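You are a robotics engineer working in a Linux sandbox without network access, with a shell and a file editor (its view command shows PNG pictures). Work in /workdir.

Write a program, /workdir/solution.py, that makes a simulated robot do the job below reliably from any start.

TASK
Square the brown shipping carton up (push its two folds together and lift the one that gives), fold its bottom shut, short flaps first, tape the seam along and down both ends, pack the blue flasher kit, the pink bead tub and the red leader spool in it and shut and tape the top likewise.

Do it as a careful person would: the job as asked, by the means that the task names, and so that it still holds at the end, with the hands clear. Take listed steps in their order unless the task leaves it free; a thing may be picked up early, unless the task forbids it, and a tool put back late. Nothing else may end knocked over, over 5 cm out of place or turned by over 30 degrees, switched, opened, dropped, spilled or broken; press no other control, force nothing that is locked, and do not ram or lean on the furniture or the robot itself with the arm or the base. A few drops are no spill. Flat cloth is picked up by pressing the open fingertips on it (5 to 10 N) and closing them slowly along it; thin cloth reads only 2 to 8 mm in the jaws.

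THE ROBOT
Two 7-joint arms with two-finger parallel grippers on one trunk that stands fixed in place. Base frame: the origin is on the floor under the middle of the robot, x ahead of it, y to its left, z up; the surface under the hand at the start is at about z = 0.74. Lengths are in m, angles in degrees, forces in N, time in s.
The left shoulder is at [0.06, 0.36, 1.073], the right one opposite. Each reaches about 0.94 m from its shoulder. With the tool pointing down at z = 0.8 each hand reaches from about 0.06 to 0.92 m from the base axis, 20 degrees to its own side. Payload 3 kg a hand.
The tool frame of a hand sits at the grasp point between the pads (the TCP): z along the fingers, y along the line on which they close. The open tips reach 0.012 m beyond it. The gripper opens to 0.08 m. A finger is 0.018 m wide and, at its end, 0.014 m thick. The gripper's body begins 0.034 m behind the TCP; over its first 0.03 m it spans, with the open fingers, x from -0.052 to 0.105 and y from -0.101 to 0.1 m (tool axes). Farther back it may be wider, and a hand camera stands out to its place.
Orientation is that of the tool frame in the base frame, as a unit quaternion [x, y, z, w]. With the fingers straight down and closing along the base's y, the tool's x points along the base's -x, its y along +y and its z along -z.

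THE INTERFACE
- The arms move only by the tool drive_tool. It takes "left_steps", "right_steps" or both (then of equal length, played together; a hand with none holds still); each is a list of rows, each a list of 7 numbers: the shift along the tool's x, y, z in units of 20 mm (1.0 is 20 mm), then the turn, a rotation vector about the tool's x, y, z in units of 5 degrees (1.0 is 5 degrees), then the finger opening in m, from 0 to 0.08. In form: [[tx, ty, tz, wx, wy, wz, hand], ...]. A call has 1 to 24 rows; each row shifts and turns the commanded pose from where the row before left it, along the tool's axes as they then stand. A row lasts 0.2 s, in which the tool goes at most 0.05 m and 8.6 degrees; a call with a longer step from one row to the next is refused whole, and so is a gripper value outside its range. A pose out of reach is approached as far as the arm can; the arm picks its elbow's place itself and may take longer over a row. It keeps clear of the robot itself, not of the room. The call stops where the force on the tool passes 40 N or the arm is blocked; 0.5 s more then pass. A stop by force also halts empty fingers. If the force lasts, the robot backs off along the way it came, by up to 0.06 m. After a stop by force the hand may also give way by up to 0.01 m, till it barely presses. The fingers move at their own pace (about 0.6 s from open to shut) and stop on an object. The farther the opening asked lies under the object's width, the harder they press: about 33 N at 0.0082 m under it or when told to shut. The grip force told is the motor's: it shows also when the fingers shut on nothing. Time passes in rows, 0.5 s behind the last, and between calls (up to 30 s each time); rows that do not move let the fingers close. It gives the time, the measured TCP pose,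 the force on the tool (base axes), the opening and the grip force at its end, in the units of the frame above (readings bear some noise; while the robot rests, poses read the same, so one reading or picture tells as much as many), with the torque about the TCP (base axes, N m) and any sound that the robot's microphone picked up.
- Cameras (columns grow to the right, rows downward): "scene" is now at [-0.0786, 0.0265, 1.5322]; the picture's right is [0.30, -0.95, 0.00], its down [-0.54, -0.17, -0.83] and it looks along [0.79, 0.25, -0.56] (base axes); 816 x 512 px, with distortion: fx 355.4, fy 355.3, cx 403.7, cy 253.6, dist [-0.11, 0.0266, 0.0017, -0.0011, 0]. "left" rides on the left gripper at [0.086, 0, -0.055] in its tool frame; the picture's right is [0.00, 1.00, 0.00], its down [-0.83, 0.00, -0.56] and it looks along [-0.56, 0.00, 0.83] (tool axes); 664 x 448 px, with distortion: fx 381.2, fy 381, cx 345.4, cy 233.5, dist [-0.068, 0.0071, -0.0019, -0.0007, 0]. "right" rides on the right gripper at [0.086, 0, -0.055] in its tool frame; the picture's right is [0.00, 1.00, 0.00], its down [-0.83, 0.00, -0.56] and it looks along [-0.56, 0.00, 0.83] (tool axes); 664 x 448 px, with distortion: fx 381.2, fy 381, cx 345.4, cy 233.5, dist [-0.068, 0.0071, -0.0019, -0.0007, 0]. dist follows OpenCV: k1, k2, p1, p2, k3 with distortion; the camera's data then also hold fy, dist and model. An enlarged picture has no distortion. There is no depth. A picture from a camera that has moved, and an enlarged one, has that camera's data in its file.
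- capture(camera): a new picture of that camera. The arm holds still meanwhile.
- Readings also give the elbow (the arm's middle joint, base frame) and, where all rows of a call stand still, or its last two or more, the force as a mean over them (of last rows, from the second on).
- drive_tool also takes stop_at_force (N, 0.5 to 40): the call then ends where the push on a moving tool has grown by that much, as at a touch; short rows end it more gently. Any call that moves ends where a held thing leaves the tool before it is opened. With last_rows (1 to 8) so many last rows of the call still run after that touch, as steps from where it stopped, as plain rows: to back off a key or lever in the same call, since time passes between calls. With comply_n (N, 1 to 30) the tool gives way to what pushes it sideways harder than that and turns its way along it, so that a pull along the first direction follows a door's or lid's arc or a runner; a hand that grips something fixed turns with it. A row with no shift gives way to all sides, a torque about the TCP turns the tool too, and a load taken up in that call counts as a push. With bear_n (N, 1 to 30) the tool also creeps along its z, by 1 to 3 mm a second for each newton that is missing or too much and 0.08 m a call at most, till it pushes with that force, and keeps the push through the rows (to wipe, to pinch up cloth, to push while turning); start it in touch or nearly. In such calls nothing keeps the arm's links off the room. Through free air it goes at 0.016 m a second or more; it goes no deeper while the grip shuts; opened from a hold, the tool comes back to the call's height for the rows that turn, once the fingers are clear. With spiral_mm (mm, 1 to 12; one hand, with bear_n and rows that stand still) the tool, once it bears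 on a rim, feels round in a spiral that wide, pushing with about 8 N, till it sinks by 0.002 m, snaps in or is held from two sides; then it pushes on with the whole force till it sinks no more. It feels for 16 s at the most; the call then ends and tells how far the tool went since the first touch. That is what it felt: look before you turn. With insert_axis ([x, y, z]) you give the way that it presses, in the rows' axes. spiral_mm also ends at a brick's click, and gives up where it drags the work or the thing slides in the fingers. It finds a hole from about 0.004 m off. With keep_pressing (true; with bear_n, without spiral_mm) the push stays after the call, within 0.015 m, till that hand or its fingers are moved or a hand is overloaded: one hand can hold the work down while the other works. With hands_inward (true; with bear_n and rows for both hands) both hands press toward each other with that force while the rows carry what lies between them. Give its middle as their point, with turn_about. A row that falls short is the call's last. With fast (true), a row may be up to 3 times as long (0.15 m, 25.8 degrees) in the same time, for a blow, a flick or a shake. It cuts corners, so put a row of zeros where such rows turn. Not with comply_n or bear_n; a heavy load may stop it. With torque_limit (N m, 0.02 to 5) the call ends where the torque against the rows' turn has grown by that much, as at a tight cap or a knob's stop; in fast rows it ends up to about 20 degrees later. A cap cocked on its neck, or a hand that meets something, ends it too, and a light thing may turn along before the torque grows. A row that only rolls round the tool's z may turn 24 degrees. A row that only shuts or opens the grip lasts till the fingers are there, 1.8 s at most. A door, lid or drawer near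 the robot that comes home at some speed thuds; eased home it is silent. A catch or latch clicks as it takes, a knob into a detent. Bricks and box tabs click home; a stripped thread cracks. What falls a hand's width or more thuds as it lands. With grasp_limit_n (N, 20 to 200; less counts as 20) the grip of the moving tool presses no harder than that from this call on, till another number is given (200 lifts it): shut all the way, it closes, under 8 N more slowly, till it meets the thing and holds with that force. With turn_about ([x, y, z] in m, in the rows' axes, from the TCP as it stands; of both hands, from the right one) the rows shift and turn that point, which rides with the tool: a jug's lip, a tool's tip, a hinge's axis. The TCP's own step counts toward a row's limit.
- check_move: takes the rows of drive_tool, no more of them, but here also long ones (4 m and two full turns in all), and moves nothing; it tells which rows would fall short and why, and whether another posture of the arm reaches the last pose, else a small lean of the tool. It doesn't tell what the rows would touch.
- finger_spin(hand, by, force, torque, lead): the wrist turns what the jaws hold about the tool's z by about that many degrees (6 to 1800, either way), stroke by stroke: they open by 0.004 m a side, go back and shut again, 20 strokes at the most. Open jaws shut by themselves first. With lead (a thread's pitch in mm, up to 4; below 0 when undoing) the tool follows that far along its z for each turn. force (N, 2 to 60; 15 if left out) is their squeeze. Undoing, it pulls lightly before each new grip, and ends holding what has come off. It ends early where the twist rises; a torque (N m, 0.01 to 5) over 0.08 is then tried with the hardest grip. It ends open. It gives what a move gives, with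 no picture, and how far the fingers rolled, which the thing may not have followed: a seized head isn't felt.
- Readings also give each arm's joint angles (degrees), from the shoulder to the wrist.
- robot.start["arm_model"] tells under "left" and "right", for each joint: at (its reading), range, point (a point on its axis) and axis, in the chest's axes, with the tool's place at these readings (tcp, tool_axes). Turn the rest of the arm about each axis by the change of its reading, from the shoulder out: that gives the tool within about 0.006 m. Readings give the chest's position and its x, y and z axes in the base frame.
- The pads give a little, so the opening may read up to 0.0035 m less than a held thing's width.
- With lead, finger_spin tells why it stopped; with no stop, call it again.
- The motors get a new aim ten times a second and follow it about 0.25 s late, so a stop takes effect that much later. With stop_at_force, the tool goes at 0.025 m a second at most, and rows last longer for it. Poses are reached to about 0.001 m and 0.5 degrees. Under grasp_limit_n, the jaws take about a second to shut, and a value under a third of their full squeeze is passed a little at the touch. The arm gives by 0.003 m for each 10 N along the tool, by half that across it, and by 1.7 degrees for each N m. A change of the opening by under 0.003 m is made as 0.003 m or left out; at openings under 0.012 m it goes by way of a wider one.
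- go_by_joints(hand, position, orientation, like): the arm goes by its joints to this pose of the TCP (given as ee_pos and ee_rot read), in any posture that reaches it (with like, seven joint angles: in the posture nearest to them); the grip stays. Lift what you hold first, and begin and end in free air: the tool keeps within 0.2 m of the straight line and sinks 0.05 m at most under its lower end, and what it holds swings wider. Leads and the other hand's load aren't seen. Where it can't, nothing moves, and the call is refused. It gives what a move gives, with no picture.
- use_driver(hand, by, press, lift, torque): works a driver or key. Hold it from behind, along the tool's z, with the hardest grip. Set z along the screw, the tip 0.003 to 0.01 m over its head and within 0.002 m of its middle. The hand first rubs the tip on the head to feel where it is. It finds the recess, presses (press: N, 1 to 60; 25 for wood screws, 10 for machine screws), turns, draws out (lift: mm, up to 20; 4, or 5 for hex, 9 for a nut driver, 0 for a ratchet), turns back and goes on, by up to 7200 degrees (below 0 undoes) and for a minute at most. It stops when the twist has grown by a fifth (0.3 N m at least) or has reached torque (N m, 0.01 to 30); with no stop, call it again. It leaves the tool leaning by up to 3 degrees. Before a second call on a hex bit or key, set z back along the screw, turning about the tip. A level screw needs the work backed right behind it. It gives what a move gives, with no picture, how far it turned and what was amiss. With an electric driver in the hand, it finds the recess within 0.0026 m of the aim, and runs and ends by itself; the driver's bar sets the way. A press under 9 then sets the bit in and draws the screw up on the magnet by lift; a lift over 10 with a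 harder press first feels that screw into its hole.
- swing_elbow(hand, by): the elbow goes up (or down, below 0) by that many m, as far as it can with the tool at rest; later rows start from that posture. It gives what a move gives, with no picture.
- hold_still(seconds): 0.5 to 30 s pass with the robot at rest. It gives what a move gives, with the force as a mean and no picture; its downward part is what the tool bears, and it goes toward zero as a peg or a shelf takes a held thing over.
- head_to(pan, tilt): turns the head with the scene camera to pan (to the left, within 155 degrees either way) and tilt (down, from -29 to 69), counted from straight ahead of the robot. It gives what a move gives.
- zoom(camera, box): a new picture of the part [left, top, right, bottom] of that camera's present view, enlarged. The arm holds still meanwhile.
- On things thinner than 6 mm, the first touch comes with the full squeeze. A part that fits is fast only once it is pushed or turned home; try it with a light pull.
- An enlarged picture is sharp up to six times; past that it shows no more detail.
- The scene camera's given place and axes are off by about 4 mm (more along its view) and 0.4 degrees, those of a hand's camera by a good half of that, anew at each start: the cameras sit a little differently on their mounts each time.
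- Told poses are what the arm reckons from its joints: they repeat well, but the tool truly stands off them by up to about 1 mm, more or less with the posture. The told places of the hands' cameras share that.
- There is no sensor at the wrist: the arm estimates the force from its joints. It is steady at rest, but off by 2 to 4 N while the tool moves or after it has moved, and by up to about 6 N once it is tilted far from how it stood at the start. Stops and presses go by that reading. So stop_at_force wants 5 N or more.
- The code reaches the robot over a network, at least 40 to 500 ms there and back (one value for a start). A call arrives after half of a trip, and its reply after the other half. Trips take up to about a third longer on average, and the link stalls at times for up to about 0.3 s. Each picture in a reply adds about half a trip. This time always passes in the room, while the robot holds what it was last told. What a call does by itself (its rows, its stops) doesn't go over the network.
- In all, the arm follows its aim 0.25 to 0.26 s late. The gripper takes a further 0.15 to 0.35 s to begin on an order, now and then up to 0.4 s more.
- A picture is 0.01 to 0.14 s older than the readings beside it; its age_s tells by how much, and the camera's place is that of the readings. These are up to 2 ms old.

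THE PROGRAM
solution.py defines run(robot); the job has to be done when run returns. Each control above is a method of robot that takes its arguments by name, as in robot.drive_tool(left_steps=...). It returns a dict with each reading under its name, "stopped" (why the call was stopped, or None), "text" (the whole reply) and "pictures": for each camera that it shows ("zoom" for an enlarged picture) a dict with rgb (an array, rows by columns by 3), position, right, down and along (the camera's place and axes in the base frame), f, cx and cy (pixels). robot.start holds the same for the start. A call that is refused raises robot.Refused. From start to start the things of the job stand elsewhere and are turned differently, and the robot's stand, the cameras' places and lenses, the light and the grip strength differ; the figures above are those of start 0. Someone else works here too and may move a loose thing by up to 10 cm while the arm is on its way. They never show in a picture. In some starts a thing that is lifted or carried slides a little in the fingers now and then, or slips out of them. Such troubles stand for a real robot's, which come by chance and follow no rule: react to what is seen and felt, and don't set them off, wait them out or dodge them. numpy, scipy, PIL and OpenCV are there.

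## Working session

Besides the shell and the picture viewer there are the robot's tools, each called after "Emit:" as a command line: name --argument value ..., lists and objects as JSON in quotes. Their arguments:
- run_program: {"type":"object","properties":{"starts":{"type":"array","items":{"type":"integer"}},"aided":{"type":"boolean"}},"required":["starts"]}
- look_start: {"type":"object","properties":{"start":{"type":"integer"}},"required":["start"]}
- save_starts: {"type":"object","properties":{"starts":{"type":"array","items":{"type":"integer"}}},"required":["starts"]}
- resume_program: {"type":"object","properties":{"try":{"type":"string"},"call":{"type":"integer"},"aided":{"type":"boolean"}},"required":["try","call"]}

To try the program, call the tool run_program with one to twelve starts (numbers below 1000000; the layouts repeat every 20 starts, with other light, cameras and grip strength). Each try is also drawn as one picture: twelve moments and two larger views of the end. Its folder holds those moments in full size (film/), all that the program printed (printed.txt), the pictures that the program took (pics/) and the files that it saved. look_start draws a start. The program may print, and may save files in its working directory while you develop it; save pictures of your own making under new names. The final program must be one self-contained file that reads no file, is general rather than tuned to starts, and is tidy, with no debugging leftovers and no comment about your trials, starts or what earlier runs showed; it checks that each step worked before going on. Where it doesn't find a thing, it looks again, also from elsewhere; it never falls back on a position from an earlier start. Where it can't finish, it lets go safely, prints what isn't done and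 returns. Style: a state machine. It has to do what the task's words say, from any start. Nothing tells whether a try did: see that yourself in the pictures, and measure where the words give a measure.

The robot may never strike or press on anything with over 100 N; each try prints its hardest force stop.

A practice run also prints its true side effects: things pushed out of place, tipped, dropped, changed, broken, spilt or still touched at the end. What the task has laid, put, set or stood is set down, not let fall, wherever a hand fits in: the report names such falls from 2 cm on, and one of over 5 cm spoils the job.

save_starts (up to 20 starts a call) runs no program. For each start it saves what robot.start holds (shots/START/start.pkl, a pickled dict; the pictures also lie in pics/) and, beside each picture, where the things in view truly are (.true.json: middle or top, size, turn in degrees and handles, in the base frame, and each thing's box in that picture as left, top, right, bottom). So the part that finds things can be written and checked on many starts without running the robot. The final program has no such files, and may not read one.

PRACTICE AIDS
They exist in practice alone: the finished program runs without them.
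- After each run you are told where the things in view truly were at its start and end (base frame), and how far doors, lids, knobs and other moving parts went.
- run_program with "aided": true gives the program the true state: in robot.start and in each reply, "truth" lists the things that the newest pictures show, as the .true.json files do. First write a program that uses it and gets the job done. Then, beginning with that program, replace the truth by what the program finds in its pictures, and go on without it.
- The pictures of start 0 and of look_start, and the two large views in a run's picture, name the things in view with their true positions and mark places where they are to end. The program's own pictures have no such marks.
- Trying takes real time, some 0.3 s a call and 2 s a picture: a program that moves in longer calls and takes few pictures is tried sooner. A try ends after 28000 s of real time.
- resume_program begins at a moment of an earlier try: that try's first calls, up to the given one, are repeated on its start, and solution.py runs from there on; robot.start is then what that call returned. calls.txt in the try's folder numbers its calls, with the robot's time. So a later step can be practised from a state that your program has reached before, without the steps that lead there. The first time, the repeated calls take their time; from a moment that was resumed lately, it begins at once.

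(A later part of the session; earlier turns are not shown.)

```bash
cd /workdir; cat src/c_skills.py
```

```text
# ---------------------------------------------------------------- handling the carton

def steps(start, end, size):
    """Values from just after start to end, at most size apart."""
    return np.linspace(start, end, math.ceil(abs(end - start) / size) + 1)[1:]


def raised(pose, by):
    return (pose[0] + by * Z, *pose[1:])


def press(arms, hand, pose, force, deepest=0.02):
    """Lower the hand along pose(depth) until it bears down with that force; tells the depth."""
    depth, free = 0.0, min(arms.force(hand)[2], 3)
    while (missing := force + free - arms.force(hand)[2]) > 1.5:
        depth += min(0.005, missing / 3000)
        if depth > deepest:
            raise Trouble("there is nothing to press on")
        arms.move(hand, pose(depth), step=0.003)
    return depth


def descend(arms, hand, pose):
    """Go gently down to a pose that should be free."""
    if arms.move(hand, pose, step=0.01, stop_at_force=10):
        raise Blocked(f"something is under the {hand} hand")


def grasp(arms, hand, pose, widths, force):
    """Go down around a thing, from just over it, and shut the fingers on it; widths are the least and the most it can measure."""
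    arms.move(hand, (*raised(pose, 0.04), min(0.08, widths[1] + 0.024)))
    descend(arms, hand, pose)
    arms.grip(hand, 0.0, grasp_limit_n=force)
    arms.wait(0.7)
    if not widths[0] < arms.width(hand) < widths[1]:
        arms.grip(hand, min(0.08, arms.width(hand) + 0.02))
        raise Trouble("the fingers did not shut on what they should")


def draw_away(arms, hand, pose, by, force):
    """Move a thing over the table with the fingertips pressed on it at a pose."""
    arms.move(hand, (*raised(pose, 0.25), 0.004))
    descend(arms, hand, raised(pose, 0.01))
    press(arms, hand, lambda d: raised(pose, 0.008 - d), force, 0.025)
    arms.move(hand, arms.shifted(hand, by), step=0.01)
    arms.move(hand, arms.shifted(hand, 0.08 * Z), step=0.02)


def drag(arms, flat, end):
    """Press the open fingertips of both hands on the flat carton and draw it to another place."""
    def on(side, z, place=flat):
        return place(0.115 * side - INNER_W, 0, 0.024 + z), tool(-Z, side * place.u), 0.07

    arms.both(on, [0.13])
    arms.both(on, [0.012], step=0.025)
    arms.both(on, [0], step=0.003)
    depth = {side: press(arms, hand, lambda d: on(side, -d), 6) for hand, side in SIDE.items()}
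    arms.both(lambda s, k: on(s, -depth[s], flat.toward(end, k)), steps(0, 1, 0.06))
    arms.both(partial(on, place=end), [0.06])


def upper_crease(tube, angle):
    """The inside of the lying carton's upper right crease, when its short walls stand at that angle."""
    return tube(-INNER_L - 2 * INNER_W * cos(angle), 0, BOARD + 2 * INNER_W * sin(angle))


def corner_at(tube, point, tilt):
    """The open right hand across the creases, with the tip of its right finger at a point."""
    R = tool(leaning(tube.u, tilt), -tube.w)
    return point - R @ [0, -0.0175, 0.012], R, 0.035


def open_carton(arms, flat, skew, higher):
    """Push the two folds together, lift the right one and take it past square, so that the walls stay upright.

    The folds only give when the fingertips push on them at the height of their creases.
    """
    u = flat.u

    def on_fold(side, angle, gap=None, z=0.0):
        inward = np.interp(angle, [8, 30, 84], [0.011, 0.004, 0.002]) if gap is None else -gap
        if side < 0:
            return corner_at(flat, upper_crease(flat, angle) + inward * u + (z + higher + np.interp(angle, [2, 8], [0, 0.002])) * Z, 10)
        R = tool(leaning(-u, np.interp(angle, [40, 58, 80], [7, 18, 33])), u)
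        return flat(INNER_L - inward, 0, z + np.interp(angle, [40, 58, 80], [0.0048, 0.009, 0.016])) - R @ [-0.009, 0, 0.012], R, 0.04

    def on_top(angle, depth):
        return corner_at(flat, upper_crease(flat, angle) + 0.002 * u + (0.002 - depth) * Z, 4)

    start = skew if skew > 8 else 2
    arms.both(lambda s, z: on_fold(s, start, 0.012, z), [0.13, 0.04])
    if arms.both(lambda s, z: on_fold(s, start, 0.012, z), [0], step=0.007, stop_at_force=12):
        raise Trouble("the carton is under the fingers")
    arms.both(on_fold, [start], step=0.003)
    arms.go(right=on_fold(-1, max(start, 8)), step=0.003)
    arms.both(on_fold, [a for a in (*steps(8, 34, 1.5), *steps(34, 84, 2.5)) if a > start])
    arms.go(right=on_top(84, 0), turn=2)
    depth = press(arms, "right", lambda d: on_top(84, d), 18)
    arms.go(left=[arms.shifted("left", 0.02 * u + 0.04 * Z), (flat(0.22, 0.03, 0.25), tool(-Z, u))])
    bend(arms, on_top, depth, 84, 133.5)


def bend(arms, on_top, depth, start, peak):
    """Take the walls to the peak angle with the hand that presses on the top, and let them come back."""
    def eased(angle):
        return on_top(angle, depth - np.interp(abs(angle - 90), [12, 32], [0, 0.005]))

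    arms.go(right=[eased(a) for a in steps(start, peak, 3)])
    arms.wait(5)
    arms.go(right=[on_top(a, depth - 0.012) for a in steps(peak, 90, 4)])
    arms.go(right=arms.shifted("right", 0.08 * Z))


def square_up(arms, tube, skew, peak):
    """Bend the lying carton's walls to the peak angle by pressing on its top."""
    def on_top(angle, depth):
        return corner_at(tube, upper_crease(tube, angle) + (0.01 if peak > 90 else 0.165) * tube.u + (0.005 - depth) * Z, 0)

    arms.go(right=on_top(skew, -0.1))
    arms.go(right=on_top(skew, 0), step=0.025)
    depth = press(arms, "right", lambda d: on_top(skew, d), 16)
    bend(arms, on_top, depth, skew, peak)


def pinch(side, middle, u, half, tilt, lean):
    """Shut fingers on an end wall, tipped toward it by tilt; lean turns the hand about the line between the hands."""
    w, out = np.cross(u, Z), side * u
    R = tool(leaning(w, lean) * cos(tilt) - out * sin(tilt), -w * cos(lean) - Z * sin(lean))
    return tip_on(R, middle + half * out, out) + 0.014 * sin(tilt) * leaning(w, lean), R, 0.0


def carry(arms, hold, beside, shares):
    """Take the carton by its end walls and move it: hold(side, share of the way, half gap) tells the hands' poses.

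    The hands come from, and go to, just over beside(side, share).
    """
    tight = OUT_L - 0.0025
    arms.both(lambda s, _: raised(beside(s, 0), 0.07), [0])
    arms.both(lambda s, _: hold(s, 0, 0.128), [0])
    arms.both(lambda s, _: hold(s, 0, tight), [0], step=0.004)
    arms.both(lambda s, k: raised(hold(s, k, tight), min(0.002, 0.03 * k)), shares)
    arms.both(lambda s, _: hold(s, 1, tight), [0], step=0.002)
    arms.both(lambda s, _: hold(s, 1, 0.128), [0], step=0.005)
    arms.both(lambda s, _: raised(beside(s, 1), 0.07), [0])


def tip_over(arms, grip, edge, end, turn, lean):
    """Tip the carton by a quarter turn over one of its lower edges, which glides to end meanwhile."""
    def hold(side, share, half):
        place = edge.toward(end, share)
        Q = rot(Z, azimuth(place.u) - azimuth(edge.u)) @ rot(edge.u, turn * share)
        return pinch(side, place.at + Q @ (grip - edge.at), place.u, half, 65, lean - turn * share)

    carry(arms, hold, partial(hold, half=0.16), steps(0, 1, 0.03))


def slide(arms, box, end, hinge):
    """Turn and slide the carton with its upper flaps folded in."""
    def hold(side, share, half, nearer=0.0):
        place = box.toward(end, share)
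        return pinch(side, place(0, 0.035 - nearer, hinge - 0.012), place.u, half, *((24, 20) if side > 0 else (18, -38)))

    carry(arms, hold, lambda side, share: hold(side, share, 0.132, 0.05 if side > 0 else 0), steps(0, 1, 0.05))


def flap_push(R, crease, out, angle, radius, clear=0.0):
    """Shut fingers on the outside of a flap that stands at angle (inward from upright) on its crease."""
    normal = out * cos(angle) + Z * sin(angle)
    point = crease + radius * (Z * cos(angle) - out * sin(angle)) + (BOARD / 2 + clear) * normal
    return tip_on(R, point, normal), R, 0.0


def fold_short_flaps(arms, box, hinge, angles):
    """Fold both short flaps in together, and well past level, so that they spring back less.

    The two pushes keep the carton in place; a hand whose flap is folded already backs the wall instead at first.
    """
    folded = dict(zip((1, -1), angles > 30))

    def push(side, angle, clear=0.0):
        R = tool(leaning(-side * box.u, np.interp(angle, [60, 90, 115], [45, 55, 45])), -box.w)
        return flap_push(R, box(side * HALF_L, -0.006 * side, hinge - SHORT_DROP), side * box.u, angle,
                         np.interp(angle, [60, 90, 115], [0.06, 0.042, 0.034]), clear)

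    def first(side, angle, clear=0.0):
        return raised(push(side, 0, clear), -0.068) if folded[side] else push(side, angle, clear)

    arms.both(lambda s, _: raised(push(s, 0, 0.03), 0.07), [0])
    arms.both(lambda s, _: first(s, 0, 0.012), [0])
    arms.both(first, [0, *steps(0, 60, 4)])
    if any(folded.values()):
        arms.both(lambda s, a: push(s, a, 0.003) if folded[s] else push(s, 60), [0, 30, 60], step=0.015)
    arms.both(push, steps(60, 118, 4))
    arms.wait(5)
    arms.both(lambda s, a: push(s, a, 0.003), steps(118, 50, 6))
    arms.go(arms.shifted("left", 0.09 * Z + 0.05 * box.u), arms.shifted("right", 0.09 * Z - 0.05 * box.u))


def fold_long_flaps(arms, box, hinge, angles):
    """The right hand turns the far long flap in by its end, which also keeps the carton in place.

    The left hand holds the short flaps down until they are under that flap, and then folds the near one.
    """
    def by_end(angle, opening=0.0, back=0.0):
        up = Z * cos(angle) - box.w * sin(angle)
        R = tool(box.u * sin(80) - up * cos(80), up)
        return box(-0.1, HALF_W, hinge) + 0.055 * up - back * R[:, 2], R, opening

    def on_short_flaps(z, w=0.003):
        R = tool(leaning(box.w, 20), box.w)
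        return box(0, w, hinge + z) - R @ [-0.009, 0, 0.012], R, 0.08

    def near(angle, clear=0.0):
        return flap_push(tool(leaning(box.w, 20), box.u), box(-0.02, -HALF_W, hinge), -box.w, angle, 0.063, clear)

    def far(angle, clear=0.0):
        return flap_push(tool(leaning(box.u, 55), box.u), box(-0.09, HALF_W, hinge), box.w, angle, 0.06, clear)

    outside, start = np.clip(angles, -16, 38) - [10, 0]
    arms.go([on_short_flaps(0.2), on_short_flaps(0.11)], [raised(by_end(start, 0.06, 0.08), 0.08), by_end(start, 0.06, 0.05)])
    arms.go(right=by_end(start, 0.06), step=0.015)
    arms.grip("right", 0.0, grasp_limit_n=25)
    arms.wait(0.7)
    if arms.width("right") < 0.0008:
        raise Trouble("the fingers missed the far flap")
    arms.go(left=on_short_flaps(0.04))
    arms.go(left=on_short_flaps(-0.0075), step=0.006)
    arms.go(right=[by_end(a) for a in steps(start, 42, 4)])
    arms.go(left=on_short_flaps(0.008), step=0.005)
    arms.go(left=[on_short_flaps(0.033, -0.002), on_short_flaps(0.12, -0.05)])
    arms.go(right=[by_end(a) for a in steps(42, 60, 4)])
    arms.go(left=[raised(near(outside, 0.012), 0.06), near(outside, 0.012)])
    arms.go(left=[near(a) for a in steps(outside, 45, 4)])
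    arms.go(left=[*(near(a) for a in steps(45, 90, 4)), near(90, -0.004)])
    arms.go(right=[by_end(a) for a in steps(60, 42, 6)])
    arms.grip("right", 0.025)
    arms.go(right=by_end(42, 0.025, 0.04), step=0.015)
    arms.go(right=[raised(by_end(42, 0.0, 0.04), 0.05), raised(far(30, 0.005), 0.02), far(30, 0.005)])
    arms.go(right=[far(a) for a in steps(30, 90, 5)])
    arms.wait(5)
    arms.both(lambda s, a: (near if s > 0 else far)(a, 0.003), steps(90, 36, 6))
    arms.go(arms.shifted("left", 0.1 * Z - 0.03 * box.w), arms.shifted("right", 0.1 * Z - 0.05 * box.u))


def long_flap_hand(box, side):
    """Axes and outward direction for working both long flaps at once: the left hand has the near one."""
    return tool(leaning(-side * box.u, 20), side * box.u), -side * box.w


def spread_long_flaps(arms, box, hinge):
    """Bend both long flaps outward, so that a hand fits into the carton."""
    def push(side, angle, clear=0.0):
        R, out = long_flap_hand(box, side)
        normal = -out * cos(angle) + Z * sin(angle)
        point = box(0.025 * side, 0, hinge) + out * HALF_W + 0.06 * (Z * cos(angle) + out * sin(angle))
        return tip_on(R, point + (BOARD / 2 + clear) * normal, normal), R, 0.0

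    arms.both(lambda s, _: (push(s, 0, 0.008)[0] + 0.07 * Z, *push(s, 0)[1:]), [0])
    arms.both(lambda s, _: push(s, 0, 0.008), [0])
    arms.both(push, steps(-4, 40, 4))
    arms.both(push, steps(40, 92, 4))
    arms.wait(4)
    arms.both(lambda s, a: push(s, a, 0.003), steps(92, 30, 6))
    arms.go(arms.shifted("left", 0.1 * Z), arms.shifted("right", 0.1 * Z))


def raise_long_flaps(arms, box, hinge):
    """Push the spread long flaps back by their edges, until they stay about upright."""
    def push(side, angle, clear=0.0):
        R, out = long_flap_hand(box, side)
        edge = box(0.025 * side, 0, hinge) + out * (HALF_W + FLAP * sin(angle)) + Z * FLAP * cos(angle)
        return edge + out * (0.016 + clear) - 0.014 * Z - 0.012 * R[:, 2], R, 0.0

    arms.both(lambda s, _: (push(s, 65, 0.008)[0] + 0.1 * Z, *push(s, 0)[1:]), [0])
    arms.both(lambda s, _: push(s, 65, 0.008), [0])
    arms.both(push, steps(65, 0, 4))
    arms.both(lambda s, a: push(s, a, 0.004), steps(0, 40, 6))
    arms.go(arms.shifted("left", 0.08 * Z), arms.shifted("right", 0.08 * Z))


# ---------------------------------------------------------------- taping

def gun_axes(gun):
    return rot(Z, azimuth(gun.u))


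HANDLE_WIDTHS = (0.016, 0.028)
GUN_HOLD = tool(leaning(X, 18), -X)  # the handle rests against the hand camera, so that the nose cannot droop
ELBOW_OUT = (-45, 55, 65, 65, 20, 110, 75)  # joint angles that keep the right arm away from the left one as it begins to tape


def gun_grasp(gun, z=0.0):
    return gun(z=GUN_HEIGHT + z) + gun_axes(gun) @ GUN_GRIP, gun_axes(gun) @ GUN_HOLD


def over_gun(gun, z):
    """The open hand upright over the handle, where its camera shows both handle and roll."""
    return gun_grasp(gun, z)[0], gun_axes(gun) @ DOWN, 0.08


def take_gun(arms, gun, lift):
    grasp(arms, "right", gun_grasp(gun), HANDLE_WIDTHS, 200)
    arms.go(right=gun_grasp(gun, lift), step=0.03)


def lay_gun(arms, end, lift, via):
    arms.go(right=[arms.shifted("right", max(0, gun_grasp(end, lift)[0][2] - arms.aim["right"][0][2]) * Z),
                   gun_grasp(via, lift), gun_grasp(end, 0.015)], step=0.03, turn=6)
    arms.go(right=gun_grasp(end), step=0.005)
    arms.grip("right", 0.05)
    arms.go(right=gun_grasp(end, 0.15))


def end_grasp(gun, flipped, way):
    """The hand on the handle's end, with its camera toward the nose (way 1) or away from it (way -1)."""
    at = gun.at + gun_axes(gun) @ (GUN_END * [1, -1 if flipped else 1, 1]) + (0.02 if flipped else GUN_HEIGHT) * Z
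    return at, tool(leaning(way * gun.u, 15), way * gun.u)


def hang_gun(arms, gun, flipped, way):
    """Raise the gun on its nose, the handle turning between the fingers, until it hangs."""
    p, R = end_grasp(gun, flipped, way)
    nose = (p + GUN_SWING * gun.u - SHOULDER["right"]) * [1, 1, 0]
    nearer = np.clip(np.linalg.norm(nose), 0.4, 0.62) * unit(nose) - nose
    grasp(arms, "right", (p, R), HANDLE_WIDTHS, 20)
    arms.go(right=[(p + GUN_SWING * ((1 - cos(a)) * gun.u + sin(a) * Z) + nearer * a / 90, R) for a in steps(0, 80, 4)])


def lay_hanging_gun(arms, end, camera, lift):
    """Carry the hanging gun to a place, stand it on its nose and let it down on its side plate; camera is 1 toward the nose, or -1.

    Friction takes the gun along a little as the hand tips, so that it leans the right way when it meets the table.
    """
    def on_arc(angle, lean, z=0.0):
        at = end(z=GUN_HEIGHT * cos(angle) + z) + gun_axes(end) @ GUN_END + GUN_SWING * ((1 - cos(angle)) * end.u + sin(angle) * Z)
        return at, tool(leaning(end.u, lean), camera * end.u)

    arms.go(right=[arms.shifted("right", lift * Z), on_arc(80, -12, lift), on_arc(75, 28, 0.03)], step=0.025, turn=5)
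    arms.go(right=[on_arc(a, np.interp(a, [25, 70], [-10, 28]), 0.003) for a in steps(78, 0, 3)])
    arms.grip("right", 0.05)
    arms.go(right=on_arc(0, -10, 0.1))


def tape_seam(arms, box, hinge, firmer=0.0):
    """Roll the tape up one end wall, along the seam and down the other end wall, and cut it there.

    The roller is pressed on the walls by twisting the hand. A weak grip yields to that, so it has to go on twisting.
    """
    top, t, length = hinge + BOARD / 2, -box.u, 2 * OUT_L
    in_hand = GUN_ROLLER - GUN_GRIP
    twist = np.interp(arms.reading["right_grip_force"], [21, 26, 32], [15, 6, 0]) + firmer

    def gun(along, z, lean, twisted=0.0, aside=0.0):
        """The roller's middle from the seam's start; lean tips the handle back."""
        G = tool(box.w, t * sin(lean) - Z * cos(lean))
        return box(OUT_L - along, aside, top + z) - G @ in_hand, rot(box.w, -twisted) @ G @ GUN_HOLD, 0.0

    def roll(*path, step=0.005, turn=2.0):
        arms.sounds.clear()
        arms.go(right=[gun(*p) for p in path], step=step, turn=turn)

    def on_both_flaps(z, opening):
        return box(-0.03, 0, top + 0.012 + z), tool(-Z, rot(Z, -10) @ t), opening

    def on_near_flap(z):
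        R = tool(rot(box.w, -12) @ leaning(box.w, 27), -box.w)
        return box(0, -0.06, top + z) - R @ [0.009, 0, 0.012], R, 0.0

    arms.go_by_joints("right", *gun(0.01, 0.25 - top, 0, 0, 0.17)[:2], like=ELBOW_OUT)
    arms.go(left=[on_both_flaps(0.2, 0.06), on_both_flaps(0.11, 0.06)])
    arms.go(left=on_both_flaps(0.06, 0.06))
    arms.go(left=on_both_flaps(0.02, 0.06), step=0.008)
    arms.go(left=[on_both_flaps(0.008, 0.035), on_both_flaps(-0.012, 0.035)], step=0.003)
    arms.go(right=[gun(0.01, 0.25 - top, 0, 0, 0.17), gun(-0.04, 0.03, 4, 0, 0.03), gun(-0.03, -TAPE_DOWN, 4)], step=0.03, turn=6)
    roll((-0.008, -TAPE_DOWN, 4), (-0.008, -TAPE_DOWN, 4, 3 + 0.4 * twist), (-0.008, 0.002, 4, 3.5 + twist), step=0.004, turn=1)
    clear = ROLLER_RADIUS + 0.006 + 0.0006 * twist
    roll((-0.008, clear - 0.008, 4, 3), (0.008, clear, 4))
    depth = press(arms, "right", lambda d: gun(0.008, clear - d, 4), 11, 0.03)
    in_hand = in_hand + (clear - depth - 0.0075) * X  # the gun does not always sit alike in the fingers
    roll((0.03, 0.008, 0))
    p, R = arms.aim["left"]
    arms.go(left=[(p + 0.045 * Z, R), (p + 0.06 * Z - 0.09 * box.w, R), on_near_flap(0.04), on_near_flap(0.008)])
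    arms.go(left=on_near_flap(-0.006), step=0.003)
    arms.raise_elbow("right")  # this turns the shoulder's housing out of the handle's way
    roll((0.12, 0.008, -10), (length - 0.03, 0.0065, -45), (length - 0.005, 0.006, -60), step=0.007, turn=4)
    wall, low = length + ROLLER_RADIUS - 0.004, -TAPE_DOWN + 0.0004 * twist
    high = -0.015 - 0.0005 * firmer  # under the ledge at which the long flaps end, where the roller would catch
    roll((length + 0.005, 0.006, -60), (length + 0.014, 0.002, -60), (length + 0.014, -0.009, -60), (wall, high, -60),
         (wall, high, -60, -2 - 0.5 * twist), turn=1)
    roll((wall, low, -60, -2.5 - twist), step=0.004)
    for lean in (-50, -46, -42, -38, -34):
        roll((wall, low, lean, -2 - twist), turn=4)
        if "snap" in arms.sounds:
            break
    roll((wall, low, lean), (length + 0.05, -0.04, -35), step=0.01, turn=4)
    arms.go(on_near_flap(0.14), gun(length + 0.03, 0.05, -20, 0, 0.05), step=0.03, turn=6)


# ---------------------------------------------------------------- packing

PACK_TILT = 25
ITEM_WIDTHS = (0.025, 0.064)
CARRY_HEIGHT = 0.21


def item_grasp(model, at, toward, z=0.0):
    """The left hand on a thing, tipped toward its camera's side so that the camera clears the carton's rim."""
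    R = tool(leaning(toward, PACK_TILT), toward)
    offset = 0.0 if model.round else 0.014
    tips = 0.018 if model.stance == "rolling" else model.height - 0.017
    return at + offset * toward + (tips + z) * Z - 0.012 * R[:, 2], R


def grasp_directions(seen, views):
    """The ways to turn the hand for a thing, those with the most room for the fingers, the hand and the wrist first."""
    at, half = seen.place.at, seen.model.width / 2
    taken = ~bare_table(views) & (plan_view(views, MAT, 0)[1] > 0) & (GRID[..., 0] > table_corner(views)[0])
    tall = cv2.morphologyEx(taken.astype(np.uint8), cv2.MORPH_OPEN, np.ones((15, 15)))

    def cost(toward):
        hand = Place(at, toward)
        fingers = within(hand, (-0.02, 0.02), (-half - 0.026, half + 0.026)) & ~within(hand, (-1, 1), (-half - 0.008, half + 0.008))
        body = within(hand, (-0.09, 0.02), (-0.11, 0.11)) | within(hand, (-0.17, 0.1), (-0.05, 0.05))
        return 4 * taken[fingers].mean() + 4 * tall[body].mean() + (wrap(azimuth(toward) - 170) / 180) ** 2

    turns = range(0, 360, 15 if seen.model.stance == "upright" else 180)
    return sorted((heading(seen.pose[2] + turn) for turn in turns), key=cost)


def lower_item(arms, model, at, toward, lift=CARRY_HEIGHT):
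    """Carry the thing in the left hand over a point, lower it until it rests, let it go and lift the hand out."""
    def above(z):
        return item_grasp(model, at, toward, z)

    arms.go(left=[arms.shifted("left", max(0, above(lift)[0][2] - arms.aim["left"][0][2]) * Z), above(lift)], step=0.03)
    arms.go(left=above(min(lift, 0.11)), step=0.015)
    if not arms.go(left=above(0.042), step=0.005, stop_at_force=7):
        arms.go(left=above(-0.003), step=0.002, stop_at_force=7)
    arms.grip("left", min(0.08, arms.width("left") + 0.017))
    arms.go(left=above(CARRY_HEIGHT + 0.03), step=0.02)
```

```bash
cd /workdir; cat src/b_vision.py
```

```text
# ---------------------------------------------------------------- seeing

# Colours as (log red/green, log blue/green, tolerance), counted from the colour of the table's mat.
MAT = ((0.0, 0.0, 0.14),)
BOARD_BROWN = ((0.43, -0.22, 0.2),)
TAPE_ORANGE = ((0.63, -0.58, 0.25),)
RED = ((1.15, 0.0, 0.35), (0.75, 0.0, 0.2))
BLUE = ((-0.2, 0.55, 0.3), (0.02, 0.38, 0.14))
PINK = ((1.05, 0.48, 0.25), (0.66, 0.3, 0.17))
WHITE = ((0.22, 0.08, 0.11),)

CAMERAS = ("left", "right", "scene")
PLAY = {"left": np.repeat([0.0017, 0.003], 3), "right": np.repeat([0.0017, 0.003], 3), "scene": np.repeat([0.004, 0.007], 3)}  # m, rad


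class View:
    """A picture without distortion, as colours, and the camera that took it."""

    def __init__(self, camera, picture, shrink=1):
        self.camera = camera
        self.position = np.array(picture["position"], float)
        self.axes = np.array([picture[k] for k in ("right", "down", "along")], float)
        self.focal = np.array([picture["f"], picture.get("fy", picture["f"])])
        self.centre = np.array([picture["cx"], picture["cy"]])
        K = np.array([[self.focal[0], 0, self.centre[0]], [0, self.focal[1], self.centre[1]], [0, 0, 1]])
        rgb = cv2.undistort(np.ascontiguousarray(picture["rgb"]), K, np.array(picture.get("dist", [0] * 5), float))
        rgb = cv2.resize(rgb, None, fx=1 / shrink, fy=1 / shrink, interpolation=cv2.INTER_AREA)
        self.focal, self.centre = self.focal / shrink, (self.centre + 0.5) / shrink - 0.5
        light = np.log(cv2.GaussianBlur(rgb.astype(np.float32), (0, 0), 0.6) + 4)
        chroma = light[..., [0, 2]] - light[..., [1]]
        green = (chroma.sum(-1) < -0.2) & (chroma[..., 0] < 0.1)
        self.chroma = chroma - (np.median(chroma[green], 0) if green.mean() > 0.01 else -0.17)
        self.tint = np.linalg.norm(self.chroma, axis=-1).astype(np.float32)
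        self.size = np.array(rgb.shape[1::-1])
        self.maps = {}

    def remounted(self, error):
        """The same picture from a camera that is shifted and turned by error, in its own axes."""
        view = copy.copy(self)
        view.position, view.axes = self.position - error[:3] @ self.axes, Rot.from_rotvec(error[3:]).as_matrix() @ self.axes
        return view

    def shows(self, colours):
        """For each pixel, from 0 to 1, how well it has one of the colours."""
        if colours not in self.maps:
            off = np.min([np.linalg.norm(self.chroma - c[:2], axis=-1) / c[2] for c in colours], 0)
            self.maps[colours] = np.clip(2.5 - 2 * off, 0, 1).astype(np.float32)
        return self.maps[colours]

    def local(self, points):
        return (points - self.position) @ self.axes.T

    def pixel(self, local):
        return local[..., :2] / np.maximum(local[..., 2:], 0.005) * self.focal + self.centre

    def project(self, points):
        return self.pixel(self.local(points))


def sample(image, pixels, outside=0.0):
    """An image's values at a two-dimensional array of pixels."""
    return cv2.remap(image, pixels.astype(np.float32), None, cv2.INTER_LINEAR, borderValue=outside)


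def block(corner, *edges):
    return corner + np.array(list(itertools.product((0, 1), repeat=3))) @ np.array(edges)


def drum(centre, radius, axis):
    """The rims of a cylinder from centre to centre + axis."""
    across = unit(np.cross(axis, [1, 2, 3]))
    turns = np.arange(24)[:, None] * math.pi / 12
    rim = centre + 1.005 * radius * (np.cos(turns) * across + np.sin(turns) * np.cross(unit(axis), across))
    return np.vstack([rim, rim + axis])


def carton_solids(stance, skew, near, far, left, right):
    """Walls and flaps; the angles are those of the flaps on the upper end, or on the near end if the carton lies."""
    across = INNER_W * np.array([-cos(skew), sin(skew), 0])
    corners = [INNER_L * X - across, -INNER_L * X - across, -INNER_L * X + across, INNER_L * X + across]
    solids = []
    for k, angle in enumerate((far, right, near, left)):
        along = corners[(k + 1) % 4] - corners[k]
        gap, crease = SLOT * unit(along), WALL / 2 - (SHORT_DROP if k % 2 else 0)
        out = np.array([-along[1], along[0], 0]) / np.linalg.norm(along)
        solids.append(block(corners[k] - crease * Z, along, 2 * crease * Z, BOARD * out))
        for end, fold in ((Z, angle), (-Z, 90 if stance == "top" else 0)):
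            normal = out * cos(fold) + end * sin(fold)
            solids.append(block(corners[k] + gap + crease * end + BOARD / 2 * (out - normal), along - 2 * gap,
                                FLAP * (end * cos(fold) - out * sin(fold)), BOARD * normal))
    if stance in HINGE:
        return [s + (WALL / 2 + (FLAP - 0.001 if stance == "bottom" else 0)) * Z for s in solids]
    return [(s + across)[:, [0, 2, 1]] + BOARD * Z for s in solids]


def gun_solids():
    """The roll and the handle."""
    section = [(-0.0165 + y * a, 0.028 + z * b) for y in (-1, 1) for z in (-1, 1) for a, b in ((0.011, 0.013), (0.007, 0.017))]
    return [drum(GUN_ROLL + 0.0045 * Z, 0.0535, 0.0485 * Z), np.array([(x, y, z) for x in (-0.151, -0.025) for y, z in section])]


def flipped_gun_solids():
    """The gun with its side plate up, leaning toward the handle's end."""
    plate = np.array([(-0.041, -0.03, 0), (-0.041, 0.023, 0), (0.066, 0.022, 0), (0.066, -0.033, 0), (0.137, -0.055, 0), (0.143, -0.046, 0)])
    solids = [*gun_solids(), plate[:4], plate[2:], drum(GUN_ROLLER + 0.004 * Z, ROLLER_RADIUS, 0.05 * Z)]
    return [s @ (rot(Y, -3.5) @ rot(X, 180)).T + 0.055 * Z for s in solids]


@dataclass(frozen=True)
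class Model:
    """A thing in one of its stances. solids(*form) are convex bodies in its own frame; form is a list of angles."""
    stance: str
    solids: object
    colours: tuple
    height: float
    radius: float
    headings: tuple = (0,)
    forms: tuple = ((),)
    marks: tuple = ()   # the colours that tell it from things of its shape
    width: float = 0.0  # between the fingers
    round: bool = False

    def bodies(self, pose):
        """The solids in the room, for a pose (x, y, heading, *form)."""
        R = np.array([[cos(pose[2]), sin(pose[2]), 0], [-sin(pose[2]), cos(pose[2]), 0], Z])
        return [s @ R + spot(*pose[:2]) for s in self.solids(*pose[3:])]


@dataclass
class Sighting:
    """A model laid over the pictures; fit is the share of its outline that agrees with them."""
    model: Model
    pose: np.ndarray
    fit: float

    @property
    def place(self):
        return Place(spot(*self.pose[:2]), heading(self.pose[2]))

    @property
    def skew(self):
        return self.pose[3]

    @property
    def long_flaps(self):
        return self.pose[4:6]

    @property
    def short_flaps(self):
        return self.pose[6:8]

    @property
    def board(self):
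        """Points all over the walls and flaps of a carton."""
        shares = np.array(list(itertools.product(np.linspace(0, 1, 20), np.linspace(0, 1, 10))))
        return np.vstack([b[0] + shares @ (b[[4, 2]] - b[0]) for b in self.model.bodies(self.pose)])


def outline(view, bodies):
    """The bodies' projected hulls, as indices into their stacked corners, and the pixels that they cover."""
    local = view.local(np.vstack(bodies))
    pixels, first = view.pixel(local).astype(np.float32), np.cumsum([0, *map(len, bodies)])
    hulls = [a + cv2.convexHull(pixels[a:b], returnPoints=False)[:, 0] for a, b in zip(first, first[1:]) if local[a:b, 2].min() > 0.005]
    mask = np.zeros(view.size[::-1], np.uint8)
    for hull in hulls:
        cv2.fillConvexPoly(mask, (pixels[hull] * 16).astype(np.int32), 1, shift=4)
    return hulls, mask


def climb(model, views, pose, rounds):
    """Change the pose while that makes the model cover more of its colours and less of anything else."""
    gains = [view.shows(model.colours) * 1.3 - view.shows(MAT) * 0.7 - 0.3 for view in views]

    def cover(p):
        bodies = model.bodies(p)
        masks = [outline(view, bodies)[1] for view in views]
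        return sum(cv2.mean(gain, mask)[0] * cv2.countNonZero(mask) for gain, mask in zip(gains, masks))

    pose = np.array(pose, float)
    best, stride = cover(pose), np.array([model.radius / 4, model.radius / 4, 12, *[24] * (len(pose) - 3)])
    for _ in range(rounds):
        for k in [*range(len(pose))] * 2:
            for way in (1, -1):
                while (score := cover(trial := pose + way * stride * (np.arange(len(pose)) == k))) > best + 0.002 * abs(best):
                    pose, best = trial, score
        stride /= 2
    return pose, best


def edge_points(model, view, pose, reach):
    """Points of the model's outline as pairs of corners with a share, and how far out of it the picture's edge lies."""
    bodies = model.bodies(pose)
    corners = np.vstack(bodies)
    hulls, mask = outline(view, bodies)
    pixels = view.project(corners)
    found = [(i, j, (k + 0.5) / count) for hull in hulls for i, j in zip(hull, np.roll(hull, -1))
             for count in [min(60, round(np.linalg.norm(pixels[j] - pixels[i]) / 5 + 0.2))] for k in range(count)]
    if not found:
        return None
    i, j, share = map(np.array, zip(*found))
    at = view.project(corners[i] + share[:, None] * (corners[j] - corners[i]))
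    normal = (pixels[j] - pixels[i])[:, ::-1] * [1, -1]
    normal /= np.linalg.norm(normal, axis=1)[:, None]
    free = sample(mask, at[:, None] + np.array([[2.5], [4]]) * normal[:, None], 1).max(1) == 0

    def across(image, offsets):
        return sample(image, at[:, None] + offsets[..., None] * normal[:, None])

    offsets = np.arange(-reach - 3, reach + 4.0)
    mat, own = across(view.shows(MAT), offsets), across(view.shows(model.colours), offsets)
    rise = (mat[:, 4:-2] - mat[:, 2:-4]) * mat[:, 6:] * np.maximum(own[:, :-6], own[:, 1:-5])
    rough = offsets[3:-3][np.argmax(rise * (1 - 0.3 * np.abs(offsets[3:-3]) / reach), 1)]
    tint = across(view.tint, rough[:, None] + np.arange(-3.75, 2, 0.5))
    inside = np.maximum(tint[:, :3].mean(1, keepdims=True), 0.25)
    offset = rough - 4 + 0.5 * np.clip(2.5 * tint / inside - 0.85, 0, 1).sum(1)
    telling = free & (np.minimum(mat + own, 1)[:, [0, -1]].min(1) > 0.4)
    return [v[telling] for v in (i, j, share, normal, offset, rise.max(1) > 0.25)]


def refine(model, views, pose, play=0.5):
    """Move the model's outline onto the pictures' edges, granting the cameras that share of their mounts' play.

    Tells the pose, the share of the outline that agrees with the pictures, and the errors of the mounts.
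    """
    n = len(pose)
    nudge = np.array([1e-4, 1e-4, *[0.1] * (n - 2)])
    spread = np.concatenate([[0.05, 0.05, 20], [10] * (n - 3), *(play * PLAY[c] for c in CAMERAS)])
    state, agree = np.zeros(len(spread)), []
    for reach in (12, 8, 6, 4, 4):
        now = pose + state[:n]
        corners = [np.vstack(model.bodies(p)) for p in (now, *(now + np.diag(nudge)))]
        H, g, agree = np.diag(spread ** -2.0), -state / spread ** 2, []
        for view in views:
            mount = n + 6 * CAMERAS.index(view.camera) + np.arange(6)
            view = view.remounted(state[mount])
            if not (points := edge_points(model, view, now, reach)):
                continue
            i, j, share, normal, offset, seen = points
            q, *nudged = [view.local(v[i] + share[:, None] * (v[j] - v[i])) for v in corners]
            moves = [(v - q) / d for v, d in zip(nudged, nudge)] + [0 * q + a for a in np.eye(3)] + [np.cross(a, q) for a in np.eye(3)]
            slope = normal * view.focal / q[:, 2:]
            slope = np.column_stack([slope, -(slope * q[:, :2]).sum(1) / q[:, 2]])
            J = np.zeros((len(q), len(state)))
            J[:, :n], J[:, mount] = np.split(np.einsum("kpa,pa->pk", np.array(moves), slope), [n], 1)
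            weight = seen / (1 + (3 * offset / reach) ** 2) / 2.5 ** 2
            H += J.T @ (weight[:, None] * J)
            g += J.T @ (weight * offset)
            agree += list(seen & (np.abs(offset) < 2.5))
        state += np.linalg.solve(H, g)
    return pose + state[:n], sum(agree) / (len(agree) + 5), dict(zip(CAMERAS, state[n:].reshape(3, 6)))


def plan_view(views, colours, z):
    """Over the table's grid, at a height: in how many of the views each point has the colours, and in how many it lies."""
    pixels = [view.project(GRID + z * Z) for view in views]
    return (sum(sample(view.shows(colours), p) for view, p in zip(views, pixels)),
            sum(((p > 0) & (p < view.size - 1)).all(-1) for view, p in zip(views, pixels)))


def bare_table(views):
    return plan_view(views, MAT, 0)[0] > 0.5


def likely_spots(model, views, count):
    """Where the views show a patch of the model's colours with mat around it, the likeliest first."""
    shown, seen = plan_view(views, model.marks or model.colours, model.height * 0.6)
    patch = shown / np.maximum(seen, 1) if model.marks else (shown / len(views)) ** 3
    size = model.radius / CELL
    score = cv2.GaussianBlur(patch, (0, 0), 0.5 * size) * cv2.GaussianBlur(1.0 * bare_table(views), (0, 0), 1.5 * size) ** 2
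    peaks = (score == cv2.dilate(score, np.ones((7, 7)))) & (score > 0.003)
    return GRID[peaks][np.argsort(-score[peaks])[:count], :2]


def coverage(view, bodies, colours):
    """The share of the bodies' picture that has the colours."""
    return cv2.mean(view.shows(colours), outline(view, bodies)[1])[0]


def sight(model, views, pose):
    """The model fitted from a first guess."""
    pose, fit, _ = refine(model, views, climb(model, views, pose, 4)[0])
    marked = max(coverage(view, model.bodies(pose), model.marks or model.colours) for view in views)
    return Sighting(model, pose, fit * min(1, marked / 0.1))


def search(models, views):
    """The best fit of any of a thing's models anywhere on the table, or None."""
    found = []
    for model in models:
        for at in likely_spots(model, views, 8 if model.marks else 1):
            for form in model.forms:
                start = max((climb(model, views, [*at, h, *form], 1) for h in model.headings), key=lambda climbed: climbed[1])[0]
                found.append(sight(model, views, start))
    enough = max([GOOD_FIT, *(seen.fit - 0.06 for seen in found)])
    return max((seen for seen in found if seen.fit > enough), key=lambda seen: climb(seen.model, views, seen.pose, 0)[1], default=None)


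def table_corner(views):
    """The x at which the table begins, and the y at which it ends on the right."""
    bare, xs, ys = bare_table(views), GRID[:, 0, 0], GRID[0, :, 1]
    front = xs[np.argmax(np.convolve(bare[:, np.abs(ys + 0.1) < 0.3].mean(1) > 0.5, np.ones(4))[3:] == 4)]
    return front, ys[np.argmax(bare[np.abs(xs - front - 0.14) < 0.11].mean(0) > 0.3)]


def tape_gaps(views, box, hinge):
    """The length without tape on the left wall, along the seam and on the right wall: tape is more orange than the board beside it."""
    top, depths = hinge + BOARD / 2, np.arange(0.008, 0.04, 0.002)
    gaps = []
    for normal, line in ((box.u, [box(OUT_L, 0, top - d) for d in depths]), (Z, [box(u, 0, top) for u in np.arange(-0.106, 0.107, 0.002)]),
                         (-box.u, [box(-OUT_L, 0, top - d) for d in depths])):
        view = max(views, key=lambda v: normal @ unit(v.position - line[len(line) // 2]))
        points = np.array(line) + np.array([-0.008, 0.008, -0.05, 0.05])[:, None, None] * box.w
        orange = sample((view.chroma @ [1, -1]).astype(np.float32), view.project(points))
        gaps.append(0.002 * np.sum(orange[:2].min(0) < np.median(orange[2:]) + 0.25))
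    return gaps


def within(place, length, width):
    """The grid's cells in a rectangle: a range along u, and one along w."""
    u, w = (GRID - place.at) @ place.u, (GRID - place.at) @ place.w
    return (length[0] < u) & (u < length[1]) & (width[0] < w) & (w < width[1])


def search_inside(models, views, box):
    """The best fit of a thing's models in the open carton, on its floor or on the kit, as the model and its foot; or None."""
    found, inside = [], within(box, (-INNER_L, INNER_L), (-INNER_W, INNER_W))
    for model, level in itertools.product(models, (2 * BOARD, 2 * BOARD + 0.03)[:1 + models[0].round]):
        patch = cv2.GaussianBlur(plan_view(views, model.marks, level + model.height)[0], (0, 0), 0.7 * model.radius / CELL)
        at = GRID[inside][np.argmax(patch[inside])]
        lifted = replace(model, solids=lambda: [s + level * Z for s in model.solids()])
        pose, score = max((climb(lifted, views, [*at[:2], h], 4) for h in model.headings), key=lambda climbed: climbed[1])
        if any(coverage(view, lifted.bodies(pose), model.colours) > 0.45 and coverage(view, lifted.bodies(pose), model.marks) > 0.06 for view in views):
            found.append((score, model, spot(*pose[:2]) + level * Z))
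    return max(found, key=lambda fit: fit[0])[1:] if found else None


GOOD_FIT = 0.62
CELL = 0.005
GRID = np.stack(np.meshgrid(np.arange(0.15, 1.0, CELL), np.arange(-0.85, 0.6, CELL), TABLE, indexing="ij"), -1)[:, :, 0]

CARDBOARD = BOARD_BROWN + TAPE_ORANGE
FLAP_FORMS = ((90, 0, 0, 0, 0), (90, 0, 0, 65, 65), (90, 50, 50, 88, 88), (90, 90, 90, 90, 90))
CARTON = {
    "lying": Model("lying", lambda skew: carton_solids("lying", np.clip(skew, 2, 150), 0, 0, 0, 0), CARDBOARD, 0.05, 0.15,
                   (70, 110), ((2,), (90,))),
    "bottom": Model("bottom", partial(carton_solids, "bottom"), CARDBOARD, 0.18, 0.12, (40, 90), FLAP_FORMS),
    "side": Model("side", lambda: carton_solids("side", 90, 90, 90, 90, 90), CARDBOARD, 0.15, 0.12, (90,)),
    "top": Model("top", partial(carton_solids, "top"), CARDBOARD, 0.11, 0.12, (40, 90), (*FLAP_FORMS, (90, -50, -50, 0, 0))),
}
GUN = Model("flat", gun_solids, TAPE_ORANGE + RED, 0.05, 0.06, tuple(range(0, 360, 30)), marks=TAPE_ORANGE)
FLIPPED_GUN = replace(GUN, stance="flipped", solids=flipped_gun_solids, colours=GUN.colours + WHITE)


def brick_models(length, width, height, marks):
    return [Model(stance, lambda w=w, h=h: [block(np.array([-length, -w, 0]) / 2, length * X, w * Y, h * Z)], marks + WHITE, h, 0.04,
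                  (0, 45, 90, 135), marks=marks, width=w) for stance, w, h in (("flat", width, height), ("on edge", height, width))]


def drum_models(radius, height, marks):
    model = partial(Model, colours=marks + WHITE, radius=radius, marks=marks, width=2 * radius, round=True)
    return [model("upright", lambda: [drum(np.zeros(3), radius, height * Z)], height=height),
            model("rolling", lambda: [drum(np.array([-height / 2, 0, radius]), radius, height * X)], height=2 * radius,
                  headings=(0, 45, 90, 135))]


ITEMS = {
    "blue flasher kit": brick_models(0.12, 0.05, 0.03, BLUE),
    "pink bead tub": drum_models(0.0255, 0.034, PINK),
    "red leader spool": drum_models(0.028, 0.032, RED),
}


class Eyes:
    """Takes the pictures, allowing for how the cameras truly sit on their mounts."""

    def __init__(self, arms):
        self.arms = arms
        self.mounts = dict.fromkeys(CAMERAS, np.zeros(6))
        self.middle = spot(0.5, -0.08)
        self.views, self.reading = [], None
        arms.call("head_to", pan=0, tilt=50)
        self.overview = self.capture("scene")

    def capture(self, camera, shrink=1):
        """A new view; one from close by is shrunk, for the models are not true to a fraction of a millimetre."""
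        return View(camera, self.arms.call("capture", camera=camera)["pictures"][camera], shrink).remounted(self.mounts[camera])

    def zoom(self, at, radius):
        """The scene camera's picture of that much around a point."""
        whole = self.overview
        half = whole.size * min(0.5, radius * whole.focal[0] / whole.local(at)[2] / whole.size[0])
        corner = np.clip(whole.project(at) - half, 0, whole.size - 2 * half)
        reply = self.arms.call("zoom", camera="scene", box=np.r_[corner, corner + 2 * half].astype(int).tolist())
        return View("scene", reply["pictures"]["zoom"]).remounted(self.mounts["scene"])

    def stand_back(self, hand, aside=0.0):
        """Take the hand high up on its own side of the work, with its camera on it."""
        out = SIDE[hand] * Y
        self.arms.go_by_joints(hand, self.middle + aside * Y + 0.29 * out + 0.41 * Z, tool(leaning(-out, 10), out))

    def look(self, aside=0.0):
        """The work as all three cameras see it."""
        if aside or self.reading is not self.arms.reading:
            self.arms.rise()
            for hand in sorted(HANDS, key=lambda h: -SIDE[h] * aside):
                self.stand_back(hand, aside)
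            centre = spot(self.middle[0] + 0.04, -0.04 + aside) + 0.04 * Z
            self.views = [self.capture("left"), self.capture("right"), self.zoom(centre, 0.5 + abs(aside))]
            self.reading = None if aside else self.arms.reading
        return self.views

    def find(self, name, models):
        """Look for a thing, if need be also from further to the left and to the right."""
        for aside in (0.0, 0.15, -0.15):
            if seen := search(models, self.look(aside)):
                return seen
        raise Stuck(f"the {name} is nowhere to be seen")

    def calibrate(self, seen, earlier):
        """Find the errors of the mounts from a thing that all cameras see, in the earlier views too if it lay there then."""
        _, fit, errors = refine(seen.model, earlier + self.views, seen.pose, 1.0)
        if fit < 0.9:
            _, _, errors = refine(seen.model, self.views, seen.pose, 1.0)
        self.mounts = errors
        self.views = [view.remounted(errors[view.camera]) for view in self.views]
```

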